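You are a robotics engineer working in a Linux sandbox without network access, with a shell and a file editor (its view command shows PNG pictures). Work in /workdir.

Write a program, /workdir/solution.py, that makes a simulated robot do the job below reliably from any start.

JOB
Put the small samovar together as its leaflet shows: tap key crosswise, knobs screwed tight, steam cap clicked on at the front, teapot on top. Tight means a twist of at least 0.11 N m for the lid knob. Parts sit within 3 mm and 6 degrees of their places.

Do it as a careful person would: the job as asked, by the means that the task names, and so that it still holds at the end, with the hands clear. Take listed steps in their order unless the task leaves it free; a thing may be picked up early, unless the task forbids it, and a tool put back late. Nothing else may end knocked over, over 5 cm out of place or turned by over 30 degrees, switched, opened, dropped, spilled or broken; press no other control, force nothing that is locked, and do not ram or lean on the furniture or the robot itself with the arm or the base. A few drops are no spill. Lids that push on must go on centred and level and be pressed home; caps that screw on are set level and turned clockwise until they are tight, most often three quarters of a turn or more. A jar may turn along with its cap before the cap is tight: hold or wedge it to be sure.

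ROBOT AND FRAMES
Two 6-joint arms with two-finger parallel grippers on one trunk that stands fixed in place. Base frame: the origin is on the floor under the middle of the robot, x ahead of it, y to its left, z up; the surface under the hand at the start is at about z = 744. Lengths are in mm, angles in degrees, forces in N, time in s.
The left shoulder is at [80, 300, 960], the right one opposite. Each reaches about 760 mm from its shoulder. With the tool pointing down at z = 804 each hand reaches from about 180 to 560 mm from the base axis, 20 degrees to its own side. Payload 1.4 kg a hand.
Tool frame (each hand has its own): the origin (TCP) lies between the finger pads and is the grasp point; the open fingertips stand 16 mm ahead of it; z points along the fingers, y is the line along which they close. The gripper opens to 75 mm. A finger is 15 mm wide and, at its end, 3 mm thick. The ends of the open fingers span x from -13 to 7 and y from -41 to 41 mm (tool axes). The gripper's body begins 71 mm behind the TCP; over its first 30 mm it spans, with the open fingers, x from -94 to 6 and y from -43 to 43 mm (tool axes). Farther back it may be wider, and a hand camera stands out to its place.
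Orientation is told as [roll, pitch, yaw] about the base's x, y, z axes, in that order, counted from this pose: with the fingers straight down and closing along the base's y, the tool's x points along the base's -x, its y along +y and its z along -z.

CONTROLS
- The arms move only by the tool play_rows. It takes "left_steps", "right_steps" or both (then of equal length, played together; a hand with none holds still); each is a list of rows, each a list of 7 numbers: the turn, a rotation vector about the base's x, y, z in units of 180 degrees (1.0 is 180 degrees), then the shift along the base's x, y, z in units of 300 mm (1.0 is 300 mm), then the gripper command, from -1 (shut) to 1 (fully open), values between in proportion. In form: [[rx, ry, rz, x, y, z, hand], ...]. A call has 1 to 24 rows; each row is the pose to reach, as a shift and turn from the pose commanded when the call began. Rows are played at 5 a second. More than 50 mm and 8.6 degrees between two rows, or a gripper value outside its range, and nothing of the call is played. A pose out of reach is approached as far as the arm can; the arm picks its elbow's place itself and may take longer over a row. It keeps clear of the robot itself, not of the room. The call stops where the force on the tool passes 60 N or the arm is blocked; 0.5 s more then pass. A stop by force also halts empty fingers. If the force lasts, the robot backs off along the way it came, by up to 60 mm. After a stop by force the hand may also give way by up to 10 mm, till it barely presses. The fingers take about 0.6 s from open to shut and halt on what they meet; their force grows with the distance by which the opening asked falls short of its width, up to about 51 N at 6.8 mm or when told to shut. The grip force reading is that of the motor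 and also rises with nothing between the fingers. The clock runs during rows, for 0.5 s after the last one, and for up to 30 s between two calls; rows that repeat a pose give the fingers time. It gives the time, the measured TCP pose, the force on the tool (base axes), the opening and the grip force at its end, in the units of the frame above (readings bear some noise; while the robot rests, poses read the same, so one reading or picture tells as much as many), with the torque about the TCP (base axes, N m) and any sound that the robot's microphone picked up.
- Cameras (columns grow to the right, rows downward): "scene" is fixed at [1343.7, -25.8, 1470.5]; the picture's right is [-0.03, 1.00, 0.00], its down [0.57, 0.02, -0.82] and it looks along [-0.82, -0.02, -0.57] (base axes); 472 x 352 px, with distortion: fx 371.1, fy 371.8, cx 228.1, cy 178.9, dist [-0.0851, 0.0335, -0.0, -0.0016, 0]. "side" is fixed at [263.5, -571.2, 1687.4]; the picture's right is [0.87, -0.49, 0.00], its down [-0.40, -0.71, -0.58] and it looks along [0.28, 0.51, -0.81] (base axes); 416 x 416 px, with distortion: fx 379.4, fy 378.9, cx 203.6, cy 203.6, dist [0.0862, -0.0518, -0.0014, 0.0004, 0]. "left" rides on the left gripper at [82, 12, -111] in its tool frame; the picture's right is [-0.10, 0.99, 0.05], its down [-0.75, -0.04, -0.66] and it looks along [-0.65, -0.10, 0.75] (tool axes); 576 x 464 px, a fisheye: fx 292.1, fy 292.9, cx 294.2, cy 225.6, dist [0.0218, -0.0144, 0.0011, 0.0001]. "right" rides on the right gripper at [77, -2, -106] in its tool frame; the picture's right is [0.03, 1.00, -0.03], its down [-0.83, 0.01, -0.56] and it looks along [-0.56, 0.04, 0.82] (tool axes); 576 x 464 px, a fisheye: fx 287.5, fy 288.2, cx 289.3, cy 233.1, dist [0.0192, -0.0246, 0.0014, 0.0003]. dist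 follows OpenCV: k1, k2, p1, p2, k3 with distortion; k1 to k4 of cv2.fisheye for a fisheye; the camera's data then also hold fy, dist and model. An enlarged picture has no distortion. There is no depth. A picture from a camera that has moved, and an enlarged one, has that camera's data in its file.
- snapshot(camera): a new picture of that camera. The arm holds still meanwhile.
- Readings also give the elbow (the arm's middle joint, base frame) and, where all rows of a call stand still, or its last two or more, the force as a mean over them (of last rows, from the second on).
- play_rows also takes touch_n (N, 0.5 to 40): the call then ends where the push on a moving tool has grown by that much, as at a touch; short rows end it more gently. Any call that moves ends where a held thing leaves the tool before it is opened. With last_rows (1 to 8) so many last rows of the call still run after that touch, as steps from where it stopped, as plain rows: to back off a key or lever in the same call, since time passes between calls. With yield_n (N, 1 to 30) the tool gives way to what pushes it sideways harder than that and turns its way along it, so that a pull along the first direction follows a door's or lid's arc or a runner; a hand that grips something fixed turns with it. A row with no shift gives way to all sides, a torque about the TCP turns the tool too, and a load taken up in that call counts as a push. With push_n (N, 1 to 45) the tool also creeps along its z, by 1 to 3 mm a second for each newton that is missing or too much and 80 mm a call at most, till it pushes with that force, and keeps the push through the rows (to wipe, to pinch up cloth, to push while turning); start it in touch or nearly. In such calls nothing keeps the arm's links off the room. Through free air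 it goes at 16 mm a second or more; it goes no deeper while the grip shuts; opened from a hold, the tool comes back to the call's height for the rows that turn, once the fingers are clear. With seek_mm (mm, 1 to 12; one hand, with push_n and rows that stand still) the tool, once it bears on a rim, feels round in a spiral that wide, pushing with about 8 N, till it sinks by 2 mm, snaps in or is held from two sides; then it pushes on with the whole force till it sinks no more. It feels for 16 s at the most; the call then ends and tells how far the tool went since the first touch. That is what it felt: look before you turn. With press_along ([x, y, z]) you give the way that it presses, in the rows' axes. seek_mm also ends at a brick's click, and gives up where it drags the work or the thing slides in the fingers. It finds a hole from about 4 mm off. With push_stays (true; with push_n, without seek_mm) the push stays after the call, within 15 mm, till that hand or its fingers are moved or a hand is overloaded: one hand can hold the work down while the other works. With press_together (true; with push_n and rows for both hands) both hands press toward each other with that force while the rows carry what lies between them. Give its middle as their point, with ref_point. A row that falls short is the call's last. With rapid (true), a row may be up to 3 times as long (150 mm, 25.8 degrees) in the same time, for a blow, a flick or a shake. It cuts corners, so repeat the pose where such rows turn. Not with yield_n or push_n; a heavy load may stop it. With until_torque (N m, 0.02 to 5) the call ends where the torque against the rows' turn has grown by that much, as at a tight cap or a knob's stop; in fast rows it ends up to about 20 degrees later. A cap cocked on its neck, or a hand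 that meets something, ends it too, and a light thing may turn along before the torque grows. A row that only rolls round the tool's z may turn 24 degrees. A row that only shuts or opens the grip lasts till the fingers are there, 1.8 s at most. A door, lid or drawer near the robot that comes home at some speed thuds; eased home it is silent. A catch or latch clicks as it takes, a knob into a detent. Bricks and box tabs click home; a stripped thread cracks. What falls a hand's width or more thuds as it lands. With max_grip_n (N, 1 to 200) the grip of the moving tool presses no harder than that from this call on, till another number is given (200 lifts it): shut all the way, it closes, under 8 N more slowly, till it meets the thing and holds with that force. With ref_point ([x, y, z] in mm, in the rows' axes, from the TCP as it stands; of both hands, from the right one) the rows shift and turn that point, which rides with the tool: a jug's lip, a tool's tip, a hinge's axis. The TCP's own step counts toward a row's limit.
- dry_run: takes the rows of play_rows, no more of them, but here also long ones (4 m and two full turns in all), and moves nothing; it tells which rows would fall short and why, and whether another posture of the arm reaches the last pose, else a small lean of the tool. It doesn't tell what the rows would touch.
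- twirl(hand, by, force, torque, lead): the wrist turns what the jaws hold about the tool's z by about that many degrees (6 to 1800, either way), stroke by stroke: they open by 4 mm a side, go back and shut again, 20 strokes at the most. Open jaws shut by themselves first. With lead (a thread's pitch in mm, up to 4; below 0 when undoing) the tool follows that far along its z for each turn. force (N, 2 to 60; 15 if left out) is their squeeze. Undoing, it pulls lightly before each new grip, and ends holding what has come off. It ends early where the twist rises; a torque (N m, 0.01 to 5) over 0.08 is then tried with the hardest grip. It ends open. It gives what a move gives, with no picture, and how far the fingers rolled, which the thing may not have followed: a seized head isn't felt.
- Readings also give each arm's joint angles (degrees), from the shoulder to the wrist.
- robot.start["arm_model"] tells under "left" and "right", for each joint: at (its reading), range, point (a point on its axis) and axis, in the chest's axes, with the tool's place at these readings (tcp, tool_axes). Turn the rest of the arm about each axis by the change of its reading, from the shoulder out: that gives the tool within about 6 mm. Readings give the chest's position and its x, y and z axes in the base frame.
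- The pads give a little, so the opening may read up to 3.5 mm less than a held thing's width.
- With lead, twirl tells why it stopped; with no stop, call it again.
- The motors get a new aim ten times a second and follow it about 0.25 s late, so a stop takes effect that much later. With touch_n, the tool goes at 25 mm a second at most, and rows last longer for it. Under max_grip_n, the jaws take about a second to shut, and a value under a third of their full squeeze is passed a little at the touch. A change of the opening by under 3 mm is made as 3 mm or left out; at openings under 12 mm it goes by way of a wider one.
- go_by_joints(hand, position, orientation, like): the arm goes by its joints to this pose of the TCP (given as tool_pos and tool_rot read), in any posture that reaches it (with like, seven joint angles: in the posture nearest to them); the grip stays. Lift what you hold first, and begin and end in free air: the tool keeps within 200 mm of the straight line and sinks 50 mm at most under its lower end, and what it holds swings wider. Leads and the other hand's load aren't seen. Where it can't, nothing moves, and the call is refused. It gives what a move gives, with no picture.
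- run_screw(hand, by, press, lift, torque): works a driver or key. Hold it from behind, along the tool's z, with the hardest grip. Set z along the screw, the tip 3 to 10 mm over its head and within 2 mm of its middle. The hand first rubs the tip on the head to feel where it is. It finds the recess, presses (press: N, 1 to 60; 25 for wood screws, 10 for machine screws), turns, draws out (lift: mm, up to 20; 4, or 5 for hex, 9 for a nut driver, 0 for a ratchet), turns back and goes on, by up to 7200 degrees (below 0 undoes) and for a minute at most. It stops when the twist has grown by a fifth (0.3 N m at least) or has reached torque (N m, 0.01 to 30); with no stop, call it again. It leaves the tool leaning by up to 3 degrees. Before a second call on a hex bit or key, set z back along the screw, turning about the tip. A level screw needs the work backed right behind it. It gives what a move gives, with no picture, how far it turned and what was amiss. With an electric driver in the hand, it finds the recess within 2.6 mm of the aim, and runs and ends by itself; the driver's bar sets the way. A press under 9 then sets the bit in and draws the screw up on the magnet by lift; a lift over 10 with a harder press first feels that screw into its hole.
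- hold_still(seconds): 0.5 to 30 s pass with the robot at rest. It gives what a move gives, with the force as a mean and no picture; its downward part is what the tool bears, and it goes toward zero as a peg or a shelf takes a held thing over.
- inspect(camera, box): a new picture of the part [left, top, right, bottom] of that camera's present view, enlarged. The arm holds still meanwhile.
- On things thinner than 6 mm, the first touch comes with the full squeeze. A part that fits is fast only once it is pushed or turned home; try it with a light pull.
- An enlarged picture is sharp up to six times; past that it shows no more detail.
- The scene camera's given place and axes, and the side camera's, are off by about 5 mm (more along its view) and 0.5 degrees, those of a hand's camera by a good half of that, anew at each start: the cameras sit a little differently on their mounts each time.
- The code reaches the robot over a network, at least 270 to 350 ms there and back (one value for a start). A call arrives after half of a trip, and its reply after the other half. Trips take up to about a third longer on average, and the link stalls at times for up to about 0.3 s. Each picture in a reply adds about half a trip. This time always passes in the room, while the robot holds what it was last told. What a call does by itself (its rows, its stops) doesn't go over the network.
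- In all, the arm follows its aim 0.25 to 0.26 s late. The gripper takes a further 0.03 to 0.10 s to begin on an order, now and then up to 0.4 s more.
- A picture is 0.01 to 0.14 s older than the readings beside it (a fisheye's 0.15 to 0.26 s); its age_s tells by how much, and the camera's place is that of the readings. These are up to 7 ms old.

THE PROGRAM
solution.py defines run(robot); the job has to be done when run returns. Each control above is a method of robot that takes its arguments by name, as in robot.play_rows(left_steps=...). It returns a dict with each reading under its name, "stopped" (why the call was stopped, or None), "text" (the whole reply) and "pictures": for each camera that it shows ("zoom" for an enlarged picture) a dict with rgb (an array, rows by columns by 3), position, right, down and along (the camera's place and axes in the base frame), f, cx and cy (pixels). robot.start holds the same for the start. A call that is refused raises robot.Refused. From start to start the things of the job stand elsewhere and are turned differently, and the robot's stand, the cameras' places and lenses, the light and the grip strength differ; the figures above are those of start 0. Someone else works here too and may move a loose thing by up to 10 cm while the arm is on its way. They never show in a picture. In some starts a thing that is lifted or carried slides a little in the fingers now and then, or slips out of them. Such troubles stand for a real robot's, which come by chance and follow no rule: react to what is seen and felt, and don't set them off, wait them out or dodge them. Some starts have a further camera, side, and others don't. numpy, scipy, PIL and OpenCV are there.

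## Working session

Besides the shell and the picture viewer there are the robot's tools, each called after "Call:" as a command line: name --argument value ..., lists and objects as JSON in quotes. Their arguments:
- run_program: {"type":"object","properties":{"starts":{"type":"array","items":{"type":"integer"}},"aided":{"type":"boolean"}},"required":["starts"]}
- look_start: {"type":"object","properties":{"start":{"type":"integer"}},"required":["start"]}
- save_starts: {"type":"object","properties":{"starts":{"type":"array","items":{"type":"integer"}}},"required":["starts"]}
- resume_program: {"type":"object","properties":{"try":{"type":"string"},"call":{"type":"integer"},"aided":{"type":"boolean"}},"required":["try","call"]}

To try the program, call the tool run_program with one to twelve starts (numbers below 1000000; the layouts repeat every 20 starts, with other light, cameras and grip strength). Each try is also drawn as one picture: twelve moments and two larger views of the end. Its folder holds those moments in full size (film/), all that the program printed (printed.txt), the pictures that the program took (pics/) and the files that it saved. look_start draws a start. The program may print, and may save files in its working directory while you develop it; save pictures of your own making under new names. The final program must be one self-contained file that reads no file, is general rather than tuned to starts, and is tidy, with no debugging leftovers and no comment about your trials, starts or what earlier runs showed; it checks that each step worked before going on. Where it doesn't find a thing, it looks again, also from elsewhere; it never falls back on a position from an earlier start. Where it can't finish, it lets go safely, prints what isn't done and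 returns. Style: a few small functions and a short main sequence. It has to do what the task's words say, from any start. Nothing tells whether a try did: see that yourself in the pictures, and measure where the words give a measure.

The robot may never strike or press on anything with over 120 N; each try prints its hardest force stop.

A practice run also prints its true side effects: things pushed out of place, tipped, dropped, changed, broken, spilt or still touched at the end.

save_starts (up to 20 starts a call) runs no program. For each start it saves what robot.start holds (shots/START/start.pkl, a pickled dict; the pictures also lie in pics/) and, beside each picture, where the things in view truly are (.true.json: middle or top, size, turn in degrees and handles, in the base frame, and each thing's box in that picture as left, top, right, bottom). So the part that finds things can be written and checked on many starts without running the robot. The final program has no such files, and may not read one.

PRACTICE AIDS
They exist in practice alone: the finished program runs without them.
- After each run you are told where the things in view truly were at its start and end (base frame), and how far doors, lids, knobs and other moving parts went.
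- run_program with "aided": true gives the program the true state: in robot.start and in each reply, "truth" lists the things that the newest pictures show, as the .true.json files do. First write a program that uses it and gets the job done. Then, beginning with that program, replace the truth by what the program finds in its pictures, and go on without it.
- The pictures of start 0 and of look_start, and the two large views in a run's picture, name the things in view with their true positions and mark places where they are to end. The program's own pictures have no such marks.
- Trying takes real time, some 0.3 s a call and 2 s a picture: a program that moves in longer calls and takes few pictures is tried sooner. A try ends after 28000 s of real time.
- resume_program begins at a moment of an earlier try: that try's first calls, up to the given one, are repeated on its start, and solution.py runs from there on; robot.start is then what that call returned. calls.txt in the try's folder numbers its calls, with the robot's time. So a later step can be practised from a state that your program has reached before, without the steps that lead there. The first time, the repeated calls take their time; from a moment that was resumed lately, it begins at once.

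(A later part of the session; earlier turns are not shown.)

View /tmp/o.jpg

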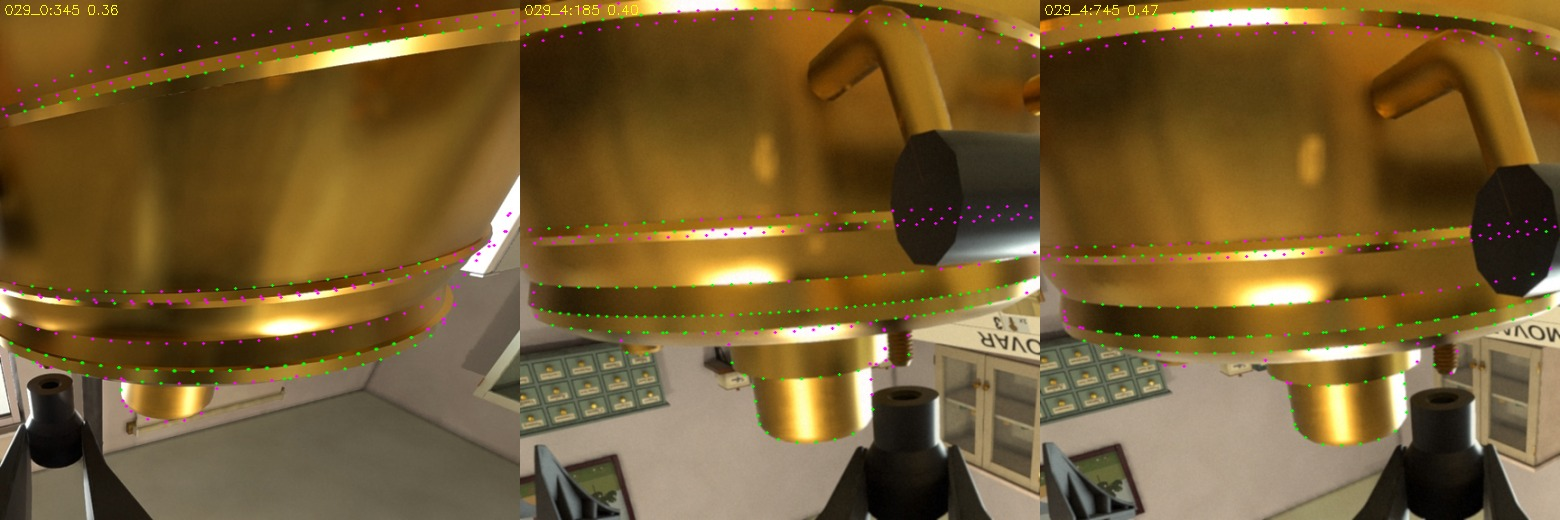

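```bash
cd /workdir && wc -l src/* dev/*.py tools/* | tail -60 && cat src/a_geometry.py src/b_dev.py dev/models.py && cat dev/params.json | tr -d ' \n'
```

```text
   256 src/a_geometry.py
    12 src/b_dev.py
   288 src/c_vision.py
   224 src/d_arm.py
   159 src/e_world.py
   237 src/f_plan.py
   187 src/g_sight.py
   392 src/h_steps.py
    67 dev/bundle.py
    19 dev/cal2.py
    16 dev/cal3.py
    30 dev/calib.py
     4 dev/core.py
    10 dev/cp.py
     4 dev/ed.py
    19 dev/geo.py
   112 dev/lib.py
     8 dev/mkcp.py
   108 dev/models.py
    23 dev/proxy.py
     3 dev/r1.py
    16 dev/r2.py
    43 dev/replay.py
   139 dev/rig.py
    34 dev/t_find.py
    13 dev/t_key.py
    16 dev/t_key1.py
    31 dev/t_lying.py
    37 dev/t_plan.py
    30 dev/t_slack.py
    30 dev/t_stiff.py
    16 dev/t_survey.py
    16 dev/truth.py
    26 dev/vis.py
    16 tools/bias.py
     5 tools/build.sh
    11 tools/fits.py
    29 tools/knobs.py
     1 tools/mon.sh
    12 tools/mont.py
    18 tools/raw.py
    12 tools/slides.py
    14 tools/steps.py
     9 tools/texts.py
    10 tools/track.py
  2762 total
"""Puts the small samovar together in the order of its leaflet.

Every part is a simple solid model. Its outline is fitted to enlarged pictures of the hands' cameras, which tells where
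the part lies from the fingers, whatever the motors read. Lengths are in mm, angles in degrees, poses are 4 x 4 matrices.
"""
import contextlib
import copy
import heapq
import itertools
import re
from functools import cached_property, lru_cache, partial

import cv2
import numpy as np
from scipy.spatial import ConvexHull
from scipy.spatial.transform import Rotation

UP = np.array([0.0, 0.0, 1.0])
HANDS = ("left", "right")
norm = np.linalg.norm


class Trouble(Exception):
    """A step has not worked."""


# ---------------------------------------------------------------- poses

def rot(vector):
    return Rotation.from_rotvec(np.radians(vector)).as_matrix()


def rotvec(R):
    return np.degrees(Rotation.from_matrix(R[:3, :3]).as_rotvec())


def pose(R=np.eye(3), at=(0, 0, 0)):
    T = np.eye(4)
    T[:3, :3], T[:3, 3] = R, at
    return T


def shift(x=0.0, y=0.0, z=0.0):
    return pose(at=(x, y, z))


def spin(angle):
    return pose(rot(angle * UP))


def about(point, vector):
    """The turn by a rotation vector about a point."""
    R = rot(vector)
    return pose(R, point - R @ point)


def inv(T):
    return pose(T[:3, :3].T, -T[:3, :3].T @ T[:3, 3])


def apply(T, points):
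    return np.asarray(points, float) @ T[:3, :3].T + T[:3, 3]


def unit(v):
    return v / (norm(v, axis=-1, keepdims=True) + 1e-12)


def wrap(angle, period=360):
    return (angle + period / 2) % period - period / 2


def heading(v):
    return np.degrees(np.arctan2(v[1], v[0]))


def angle_between(a, b):
    return np.degrees(np.arctan2(norm(np.cross(a, b)), np.dot(a, b)))


def swing(a, b):
    """The least rotation that takes direction a to direction b."""
    return rot(unit(np.cross(a, b)) * angle_between(a, b))


def moved(T, step):
    """T shifted by step[:3] and turned about its own origin by step[3:], both in the outer axes."""
    return pose(rot(step[3:]) @ T[:3, :3], T[:3, 3] + step[:3])


def raised(T, height):
    return shift(z=height) @ T


def gap(A, B):
    """The step that moves pose A to pose B."""
    return np.r_[B[:3, 3] - A[:3, 3], rotvec(B[:3, :3] @ A[:3, :3].T)]


# ---------------------------------------------------------------- solids
# A solid has a bounding ball, a signed distance and edges. An edge is a row of: its two ends, the normals of its two
# faces, whether it is convex and whether it is a crease.

class Lathe:
    """A profile of (radius, height), running anticlockwise, turned about an axis.

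    Sharp corners show as lines. A third value in a corner overrules that: 1 for a line, 0 for smooth, None for unseen.
    """

    def __init__(self, profile, at=(0, 0, 0), axis=UP, sides=40):
        self.corners, self.sides = profile, sides
        self.profile = np.array([c[:2] for c in profile], float)
        self.frame = pose(swing(UP, unit(np.array(axis, float))), at)
        self.low, self.high = self.profile[:, 1].min(), self.profile[:, 1].max()
        self.centre = apply(self.frame, (self.low + self.high) / 2 * UP)
        self.radius = np.hypot(self.profile[:, 0].max(), (self.high - self.low) / 2)

    @cached_property
    def edges(self):
        def ring(radius, height, offset=0.0):
            a = (np.arange(self.sides) + offset) * 2 * np.pi / self.sides
            return np.c_[radius * np.cos(a), radius * np.sin(a), np.full(self.sides, height)]

        def add(a, b, n1, n2, convex, crease):
            R = self.frame[:3, :3]
            rows.append(np.c_[apply(self.frame, a), apply(self.frame, b), n1 @ R.T, n2 @ R.T,
                              np.tile([convex, crease], (self.sides, 1))])

        rows, ahead = [], np.roll(self.profile, -1, 0)
        along = unit(ahead - self.profile)
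        for i, corner in enumerate(self.corners):
            (r0, z0), (r1, z1) = along[i - 1], along[i]
            crease = corner[2] if len(corner) > 2 else r0 * r1 + z0 * z1 < 0.9
            if corner[0] > 0 and crease is not None:
                add(ring(*corner[:2]), ring(*corner[:2], 1), ring(z0, -r0, 0.5), ring(z1, -r1, 0.5),
                    r0 * z1 - z0 * r1 > -1e-6, crease)
            if z1 > 0.05:
                add(ring(*corner[:2]), ring(*ahead[i]), ring(z1, -r1, -0.5), ring(z1, -r1, 0.5), True, False)
        return np.vstack(rows)

    @cached_property
    def field(self):
        size = np.ceil([4 * (self.high - self.low) + 240, 4 * self.profile[:, 0].max() + 120]).astype(int)
        mask = np.zeros(size, np.uint8)
        cv2.fillPoly(mask, [np.round(64 * (self.profile - [0, self.low - 30])).astype(np.int32)], 1, shift=4)
        return (cv2.distanceTransform(1 - mask, cv2.DIST_L2, 5) - np.maximum(
            cv2.distanceTransform(mask, cv2.DIST_L2, 5) - 1, 0)) / 4

    def distance(self, points):
        q = apply(inv(self.frame), points)
        row, column = 4 * (q[..., 2] - self.low + 30) + 0.5, 4 * np.hypot(q[..., 0], q[..., 1]) + 0.5
        i, k = np.clip(row, 0, self.field.shape[0] - 1), np.minimum(column, self.field.shape[1] - 1)
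        return self.field[i.astype(int), k.astype(int)] + np.maximum(abs(row - i), column - k) / 4


class Hull:
    """The convex solid round some points."""

    def __init__(self, points):
        points = np.array(points, float)
        hull = ConvexHull(points)
        self.planes = np.unique(hull.equations.round(5), axis=0)
        self.centre = (points.min(0) + points.max(0)) / 2
        self.radius = norm(points - self.centre, axis=1).max()
        normal = hull.equations[:, :3]
        self.edges = np.array([
            np.r_[points[np.delete(hull.simplices[i], k)].ravel(), normal[i], normal[j], 1, normal[i] @ normal[j] < 0.9]
            for i, around in enumerate(hull.neighbors) for k, j in enumerate(around)
            if i < j and normal[i] @ normal[j] < 0.9999])

    def distance(self, points):
        return (points @ self.planes[:, :3].T + self.planes[:, 3]).max(-1)


class Placed:
    """A solid at another pose."""

    def __init__(self, solid, T):
        self.solid, self.back, self.centre, self.radius = solid, inv(T), apply(T, solid.centre), solid.radius
        a, b, first, second, flags = np.split(solid.edges, [3, 6, 9, 12], axis=1)
        self.edges = np.c_[apply(T, a), apply(T, b), first @ T[:3, :3].T, second @ T[:3, :3].T, flags]

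    def distance(self, points):
        return self.solid.distance(apply(self.back, points))


def box(xs, ys, zs):
    return Hull(list(itertools.product(xs, ys, zs)))


def rod(a, b, radius, end_radius=None, ends=1):
    """A round bar from a to b; ends tells whether its ends show as lines."""
    length = norm(np.subtract(b, a))
    profile = [(0, 0), (radius, 0, ends), (end_radius or radius, length, ends), (0, length)]
    return Lathe(profile, a, np.subtract(b, a), 24)


def tube(points):
    """A bent bar through points of (x, y, z, radius)."""
    return [rod(a[:3], b[:3], a[3], b[3], None) for a, b in zip(points, points[1:])]


class Shape:
    """A thing made of solids.

    Its marks are the solids that show how an otherwise round thing is turned. Its bulk only takes up room.
    """

    def __init__(self, *solids, marks=(), bulk=()):
        self.solids, self.plain, self.marked = [*solids, *marks, *bulk], solids, marks
        self.edges = np.vstack([s.edges for s in (*solids, *marks)])
        self.core = Shape(*solids, bulk=bulk) if marks else self
        self.marks = Shape(*marks, bulk=(*solids, *bulk)) if marks else None
        corners = np.vstack([self.edges[:, :3], self.edges[:, 3:6]])
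        self.centre = (corners.min(0) + corners.max(0)) / 2
        self.corners = corners[ConvexHull(corners).vertices]
        self.radius = norm(self.corners - self.centre, axis=1).max()

    @cached_property
    def balls(self):
        """Rows of (x, y, z, radius) that fill the thing."""
        step = self.radius / 4.5
        grid = self.centre + step * np.array(list(itertools.product(range(-5, 6), repeat=3)))
        depth = self.distance(grid)
        return np.c_[grid, 0.6 * step - np.maximum(depth, 0)][depth < 0.55 * step]

    @cached_property
    def skin(self):
        """Some points spread through the thing's material."""
        points = self.centre + self.radius * np.random.default_rng(0).uniform(-1, 1, (20000, 3))
        return points[self.distance(points) < 0][:80]

    def distance(self, points, reach=30.0):
        """The distance of each point from the thing, up to reach."""
        result = np.full(len(points), float(reach))
        for solid in self.solids:
            near = norm(points - solid.centre, axis=1) < solid.radius + reach
            if near.any():
                result[near] = np.minimum(result[near], solid.distance(points[near]))
        return result

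    def hides(self, points, eye):
        """Which of the points the thing hides from the eye."""
        hidden = np.zeros(len(points), bool)
        way, length = unit(eye - points), norm(eye - points, axis=1)
        for solid in self.solids:
            middle = ((solid.centre - points) * way).sum(1)
            half = solid.radius ** 2 - ((solid.centre - points) ** 2).sum(1) + middle ** 2
            half = np.sqrt(np.maximum(half, 0))
            first, last = np.maximum(middle - half, 0), np.minimum(middle + half, length)
            test = np.flatnonzero((last > first) & ~hidden)
            if len(test):
                steps = np.linspace(0, 1, int(np.clip(solid.radius, 12, 48))) ** 1.4
                depth = first[test, None] + (last - first)[test, None] * steps
                hidden[test] = solid.distance(points[test, None] + depth[..., None] * way[test, None]).min(1) < -0.4
        return hidden


import sys; sys.path.insert(0, '/workdir/dev')
import models as M
from functools import lru_cache
PAR = M.params()
SH = {n: M.build(n, PAR[n]) for n in PAR if n != 'fingers'}
@lru_cache(None)
def fingers(opening): return M.build('fingers', PAR['fingers'], opening)
BODY, KEY, LID, KNOB, CAP, CROWN, POT, POT_LID, BOARD = (SH[n] for n in 'body key lid knob cap crown pot potlid board'.split())
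RING_BOARD = M.build('board', PAR['board'], 1)
RING = Shape(RING_BOARD.solids[-1])
import sys; sys.path.insert(0,'/workdir/dev')
from core import *
import json
P0=dict(
 knob=dict(r0=8.5,z1=12,r1=11.72,z2=16.5,z3=30.5,r2=7.2,z4=34.2,rb=4,z5=34.8,rh=3.1,rc=4.1),
 cap=dict(r=9.37,z1=14,r2=2,z2=18.75),
 key=dict(r0=3.8,z0=3.5,r1=5.7,z1=20,rc=9.3,z2=23.5,rn=4,t=3.1,zb=25.5,xa=14,za=37,xb=16.2,zc=42,xc=13.3,zd=52.5,ze=57.8,hx=7.3,hz=42.3,hz2=50,hr=3),
 lid=dict(R=70.3,z1=6,z2=8.5,zm=12.5,rg=33,rg2=32.2,zg2=14.2,zg=14.5,rc=23.5,zc=14.6,zt=32,ri=21.3,rb=19.9,sx=51.5,sr=2.9,sz=23.5,vy=48,vr=5.5,vz=21,vh=3),
 crown=dict(r0=26,z1=17,R=36,z2=28,zt=38,ra=32.5,rb=30.5,zb=36,zl=31.5,rl=27,rm=21.5,zm=17,ri=20,zi=15.5),
 pot=dict(zb=15,zc=25,zd=35,ze=44,r0=28,z0=7,ra=26,rb=34.5,rc=38.3,rd=37.5,re=32.5,zn=50,rn=23.4,zt=60,rr=21.2,ri=19,rs=38.3,zs=27,ss=6.3,
          hx1=28,hz1=48,hx2=45,hz2=51,hx3=56,hz3=44,hx4=57,hz4=28,hx5=49,hz5=19,hx6=34,hz6=18,hr=4,sx1=35,sz1=22,sx2=51,sz2=28,sx3=57,sz3=42,sx4=61,sz4=55,sr1=7.5,sr2=5.5,sr3=4.2,sr4=3),
 potlid=dict(r0=18.3,z1=7,R=23.4,z2=9.3,zm=13.5,rk0=5,zk0=16,rk=7.5,zk1=23,zk2=26.5,rk3=4,zt=30),
 body=dict(zt=150,R=72.5,Ri=66,zr=143,Rw=71.5,rb3=70,rb2=63,rb1=47,zn1=43,rn=27,zn0=30,rf=46,zp=17,rc=19,zc=199,rct=17.5,rcd=16,hw=54,zp0=12,
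           ty=100,tr=11.5,tz=85,tz1=57,tr1=9,tz0=52,thc=7,th=6,pz=71,pr=6.5,sy=127,sr=4.5,sz=48,hx=97.5,hz=138,hr=8,hl=28,zb1=135,zb2=103),
)
def knob(p): return Shape(Lathe([(0,11),(p.rh,11,0),(p.rh,1),(p.rc,0),(p.r0,0),(p.r0,p.z1,1),(p.r1,p.z2,0),(p.r1,p.z3),(p.r2,p.z4),(p.rb,p.z4,0),(p.rb,p.z5),(0,p.z5)]))
def cap(p): return Shape(Lathe([(0,0),(p.r,0),(p.r,p.z1),(p.r2,p.z2,0),(0,p.z2)]))
def key(p):
    side=[(p.xa,p.za),(p.xb,p.zc),(p.xc,p.zd)]
    poly=[(0,p.zb),(0,p.ze)]+side+[(-x,z) for x,z in side]
    return Shape(Lathe([(0,0),(p.r0,0),(p.r1,p.z0,0),(p.r1,p.z1),(p.rc,p.z1),(p.rc,p.z2),(p.rn,p.z2),(p.rn,p.zb+4,0),(0,p.zb+4)]),
                 Hull([(x,y,z) for x,z in poly for y in (-p.t,p.t)]))
def lid(p):
    return Shape(Lathe([(p.rb,p.zc-3,0),(62,5,0),(62,0,0),(65,0),(65,p.z1,0),(p.R,p.z1),(p.R2,p.z2),(61,p.zm1,0),(48,p.zm2,0),(p.rg,p.zg,1),(p.rg2,p.zg2,1),(p.rc,p.zc,0),(p.rc,p.zt),(p.ri,p.zt),(p.rb,p.zt-1.4)],sides=64),
      marks=[*[Lathe([(0,11),(p.sr,11,0),(p.sr,p.sz-p.sc,0),(p.sr2,p.sz),(0,p.sz)],(s*p.sx,0,0),sides=20) for s in(-1,1)],
      Lathe([(0,12),(p.vr,12,0),(p.vr,p.vz-p.vc,0),(p.vr2,p.vz,1),(p.vh,p.vz,1),(0,p.vz)],(0,-p.vy,0),sides=24)])
def crown(p): return Shape(Lathe([(p.ri,0),(p.r0,0),(p.r0,p.z1),(p.R,p.z2),(p.R,p.zt),(p.ra,p.zt),(p.rb,p.zb),(p.rb,p.zl,0),(p.rl,p.zl),(p.rm,p.zm),(p.ri,p.zi,1)],sides=48))
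P0['pot'].update(ea=38.5,eb=27.5,ez=27.5,zr=58.5,r2=22.5,z1=8.)
def pot(p):
    spots=[]
    for k in range(10):
        a=np.radians(36*k); d=np.array([np.cos(a),np.sin(a),0]); spots.append(Lathe([(0,-1),(p.ss,0,1),(0,0.3)],d*p.rs+p.zs*UP,d,16))
    a0,a1=np.arcsin((p.z1-p.ez)/p.eb),np.arccos(p.rn/p.ea)
    belly=[(p.ea*np.cos(a),p.ez+p.eb*np.sin(a),int(a==a1)) for a in np.linspace(a0,a1,9)]
    return Shape(Lathe([(0,0),(p.r0,0),(p.r0,p.z0,1),*belly,(p.rn,p.zr,1),(p.r2,p.zt,0),(p.rr,p.zt,1),(p.ri,p.zt-.8,1),(p.ri,48,None),(0,48)],sides=48),marks=[*spots,
      *tube([(getattr(p,f'hx{i}'),0,getattr(p,f'hz{i}'),p.hr) for i in range(1,7)]),*tube([(-getattr(p,f'sx{i}'),0,getattr(p,f'sz{i}'),getattr(p,f'sr{i}')) for i in range(1,5)])])
def potlid(p): return Shape(Lathe([(0,0),(p.r0,0),(p.r0,p.z1),(p.R,p.z1),(p.R,p.z2),(14,p.zm,0),(p.rk0,p.zk0,1),(p.rk,p.zk1,1),(p.rk,p.zk2),(p.rk3,p.zt),(0,p.zt)]))
P0['body']=dict(zt=150,R=72.5,Ri=66,zr=143,Rw=70.5,rb3=69,zb3=88,rb2=62,zb2=66,rb1=46,zb1=50,zn1=43,rn=26,zn0=32,rf=46,zp=17,zf=19,rc=19,zc=199.2,rct=17.5,zct=197,rcd=16,hw=54,zp0=12,
   ty=100,tr=11.4,tz=85,tz1=59,tr1=9,tz0=55,thc=7.2,th=6,thz=84,pz=73,pr=6,cr=7.1,cy=84,sy=128,sr=4.7,sz=51,dy=116.5,dr=5.8,hx=97.3,hz=138,hr=8.2,hl=28,ba=103,bb=134,Rb=72,bw=1.2,zi=84,fx=46,fr=10.5)
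def body(p):
    band=lambda z:[(p.Rw,z-p.bl-.8,0),(p.Rb,z-p.bl,1),(p.Rb,z,1),(p.Rw,z+p.bw,1)]
    bend=[(0,-p.dy-(p.sy-p.dy)*np.sin(a),p.pz-(p.sy-p.dy)*(1-np.cos(a)),p.sr) for a in np.radians([0,30,60,90])]
    return Shape(Lathe([(0,p.zp-1),(p.rf,p.zp-1,0),(p.rf,p.zf),(p.rn+4,p.zn0-5,0),(p.rn,p.zn0,1),(p.rn,p.zn1,1),(p.rb1,p.zb1,0),(p.rb2,p.zb2,0),(p.rb3,p.zb3,0),*band(p.ba),*band(p.bb),(p.Rl,p.zl,1),(p.Rt,p.zt),(p.Ri,p.zt),(p.Ri,p.zi+15,0),(50,p.zi,0),(0,p.zi)],sides=64),
      Lathe([(0,79),(p.rc,79,0),(p.rc,p.zct,0),(p.rct,p.zc),(p.rcd,p.zc,1),(0,p.zc)]),
      marks=[box((-p.hw,p.hw),(-p.hw,p.hw),(p.zp0,p.zp)),
      Lathe([(0,p.tz0),(p.tr1,p.tz0),(p.tr1,p.tz1,0),(p.tr,p.tz1),(p.tr,p.tz),(p.thc,p.tz),(p.th,p.thz),(p.th,62,0),(0,62)],(0,-p.ty,0)),
      rod((0,-58,p.pz),(0,-p.cy-1,p.pz),p.pr,ends=0),rod((0,-p.cy,p.pz),(0,-p.ty+8,p.pz),p.cr),rod((0,-p.ty-8,p.pz),(0,-p.dy,p.pz),p.dr),
      *tube(bend),Lathe([(0,p.sz),(p.sr,p.sz),(p.sr,bend[-1][2],0),(0,bend[-1][2])],(0,-p.sy,0),sides=24),
      *[rod((s*p.hx,-p.hl,p.hz),(s*p.hx,p.hl,p.hz),p.hr) for s in(-1,1)]])
from types import SimpleNamespace as NS
def params():
    P={k:dict(v) for k,v in P0.items()}
    if os.path.exists('/workdir/dev/params.json'):
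        for k,v in json.load(open('/workdir/dev/params.json')).items():
            if k in P: P[k].update({a:b for a,b in v.items() if a in P[k]})
    return P
def build(n,p): return globals()[n](NS(**p))
NAME=dict(knob='lid knob',cap='steam cap',key='tap key',lid='small samovar lid',crown='samovar crown',pot='spotted teapot',potlid='spotted teapot lid',body='small samovar')
def true_poses(n,t,shape):
    c=np.array(t['centre'],float)
    if t.get('tilt',0)<3:
        R=rot(t['yaw']*UP); off={'body':[0,-29.5,0],'pot':[-1.5,0,0]}.get(n,[0,0,0]); p=c-R@off; p[2]=t['foot_top_z'][0]
        return [pose(R,p)]
    o=[]
    for a in range(0,360,15):
        for r in ([0] if n!='key' else [0,90]):
            R=rot(a*UP)@rot([0,t['tilt'],0])@rot(r*UP); o.append(pose(R,c-R@shape.centre))
    return o
def draw(pic,items,crop=None,size=480):
    k=size/max(pic.rgb.shape[:2]); im=cv2.resize(pic.rgb,None,fx=k,fy=k,interpolation=cv2.INTER_AREA if k<1 else cv2.INTER_CUBIC)
    for shape,T in items:
        P,W=outline(pic,shape,T,350)
        if not len(P): continue
        off,tr,_=pull(pic,T,P,W,1.0)
        for q,t in zip(pic.project(apply(T,P)),tr):
            cv2.circle(im,tuple(int(x) for x in np.round(((q+.5)*k-.5)*16)),14,(0,255,0) if t>.3 else (255,0,255),-1,cv2.LINE_AA,4)
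    return im
P0['fingers']=dict(za=15.5,xa=4.5,ba=-5,ta=2.5, zb=-9,xb=6.6,bb=-29,tb=6,ib=1, xc=6.8,bc=-47,tc=12,ic=3, xd=7,td=20.5)
def fingers(p,opening=75):
    L=[(p.za,p.xa,p.ba,p.ta,0),(p.zb,p.xb,p.bb,p.tb,p.ib),(-28,p.xc,p.bc,p.tc,p.ic),(-52,p.xd,-88,p.td,8)]
    S=[]
    for s in(-1,1):
        for a,b in zip(L,L[1:]):
            S.append(Hull([(x,s*(opening/2+y),z) for z,x0,x1,t,i in(a,b) for x,y in((x0,0),(x0,t),(x1,t),(x1,i))]))
    sh=Shape(*S,bulk=[box((-94,7),(-opening/2-21,opening/2+21),(-66,-53))]); e=sh.edges
    keep=(abs(e[:,2]-e[:,5])>1)|(e[:,2]>p.za-.1)
    keep&=np.einsum('ij,ij->i',e[:,6:9],e[:,9:12])<.95
    sh.edges=e[keep]
    return sh
def build(n,p,*a): return globals()[n](NS(**p),*a)
def blockers(e):
    if e['cam'] not in HANDS: return []
    h=e['cam']; T=pose(Rotation.from_euler('xyz',e['st'][h+'_tool_rot'],degrees=True).as_matrix()@np.diag([-1.,1,-1]),e['st'][h+'_tool_pos'])
    return [(build('fingers',params()['fingers'],e['st'][h+'_opening']),T)]

P0['board']=dict(X=105,Y=135,w=6,rx=51,ry=-89,R=16.4,rc=7.5,rb=6.3)
def board(p,ring=0):
    S=[box((-p.X,p.X),(-p.Y,p.Y),(0,9)),*[box((s*p.X,s*(p.X-p.w)),(-p.Y,p.Y),(8,12)) for s in(-1,1)]]
    if ring: S.append(Lathe([(p.rb,8,0),(p.R,8,0),(p.R,30),(p.rc,30),(p.rb,28.8)],(p.rx,p.ry,0),sides=32))
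    return Shape(*S)
def joint(p,which):
    d=vars(p); L,B=(f(NS(**{k[2:]:v for k,v in d.items() if k[:2]==c})) for f,c in((lid,'l.'),(body,'b.')))
    if which=='lid': return L
    if which=='body': return B
    if which=='covered': return Shape(*B.plain,marks=B.marked,bulk=[Placed(s,shift(z=d['l.seat'])) for s in L.solids])
    return Shape(*L.plain,*[Placed(s,shift(z=-d['l.seat'])) for s in B.plain],marks=L.marked)
P0['lid'].update(seat=145.5,sc=1.,sr2=2.,vr2=4.3,vc=1.2)
P0['lid'].update(R2=70.3,zm1=11.5,zm2=13.2); P0['body'].update(Rl=69.3,zl=146.8,Rt=70.3,bl=1.6)
{"fingers":{"za":15.5,"xa":4.209,"ba":-7.432,"ta":2.923,"zb":-14.02,"xb":6.6,"bb":-31.652,"tb":6.361,"ib":0.499,"xc":6.8,"bc":-47.0,"tc":11.959,"ic":3.0,"xd":7.0,"td":21.642},"body":{"zt":151.852,"R":70.32,"Ri":63.447,"zr":147.0,"Rw":70.28,"rb3":69.674,"zb3":85.933,"rb2":61.733,"zb2":65.429,"rb1":45.108,"zb1":50.675,"zn1":43.0,"rn":26.852,"zn0":30.366,"rf":45.185,"zp":18.542,"zf":17.665,"rc":19.146,"zc":199.0,"rct":17.195,"zct":195.906,"rcd":15.861,"hw":54.012,"zp0":11.655,"ty":102.007,"tr":11.429,"tz":85.565,"tz1":61.537,"tr1":8.728,"tz0":56.055,"thc":6.912,"th":6.339,"thz":84.407,"pz":72.79,"pr":5.793,"cr":6.752,"cy":87.032,"sy":129.701,"sr":4.533,"sz":49.335,"dy":117.673,"dr":5.154,"hx":98.214,"hz":136.035,"hr":7.11,"hl":24.918,"ba":108.031,"bb":137.521,"Rb":71.311,"bw":0.803,"zi":84.0,"fx":46.0,"fr":10.5,"Rl":68.387,"zl":146.762,"Rt":70.312,"bl":1.628},"knob":{"r0":8.346,"z1":11.827,"r1":11.3,"z2":16.744,"z3":30.581,"r2":6.889,"z4":34.544,"rb":3.841,"z5":35.366,"rh":3.249,"rc":4.272},"cap":{"r":9.37,"z1":13.845,"r2":3.103,"z2":18.758},"key":{"r0":4.215,"z0":3.199,"r1":5.928,"z1":20.0,"rc":9.405,"z2":23.205,"rn":3.663,"t":3.024,"zb":23.953,"xa":14.891,"za":37.573,"xb":16.402,"zc":41.859,"xc":13.212,"zd":52.659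,"ze":57.8,"hx":7.3,"hz":42.3,"hz2":50.0,"hr":3.0},"lid":{"R":70.3,"z1":6.0,"z2":8.945,"zm":12.5,"rg":33.473,"rg2":32.318,"zg2":13.939,"zg":14.042,"rc":24.383,"zc":13.912,"zt":30.857,"ri":21.45,"rb":20.036,"sx":52.77,"sr":2.798,"sz":22.949,"vy":47.832,"vr":5.359,"vz":20.863,"vh":2.872,"seat":145.85,"sc":1.382,"sr2":1.995,"vr2":4.464,"vc":0.903,"R2":70.285,"zm1":10.866,"zm2":13.498},"crown":{"r0":24.652,"z1":15.937,"R":36.0,"z2":28.762,"zt":37.873,"ra":32.407,"rb":30.391,"zb":35.774,"zl":30.956,"rl":26.442,"rm":21.5,"zm":17.0,"ri":21.34,"zi":15.826},"pot":{"zb":16.332,"zc":25.123,"zd":35.157,"ze":41.624,"r0":27.79,"z0":7.919,"ra":26.481,"rb":35.581,"rc":39.072,"rd":36.748,"re":34.003,"zn":48.756,"rn":23.269,"zt":60.226,"rr":21.733,"ri":19.137,"rs":38.188,"zs":29.541,"ss":5.675,"hx1":28.73,"hz1":45.546,"hx2":47.967,"hz2":49.639,"hx3":57.218,"hz3":44.37,"hx4":57.716,"hz4":29.478,"hx5":47.344,"hz5":20.606,"hx6":33.375,"hz6":17.624,"hr":3.689,"sx1":34.08,"sz1":21.958,"sx2":50.577,"sz2":29.758,"sx3":54.217,"sz3":41.799,"sx4":57.704,"sz4":54.34,"sr1":5.987,"sr2":4.816,"sr3":4.229,"sr4":3.46,"ea":38.991,"eb":27.051,"ez":27.395,"zr":58.928,"r2":22.368,"z1":8.0},"potlid":{"r0":19.127,"z1":7.165,"R":23.4,"z2":9.193,"zm":13.5,"rk0":5.548,"zk0":15.772,"rk":7.393,"zk1":23.674,"zk2":27.039,"rk3":3.927,"zt":30.129}}
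```

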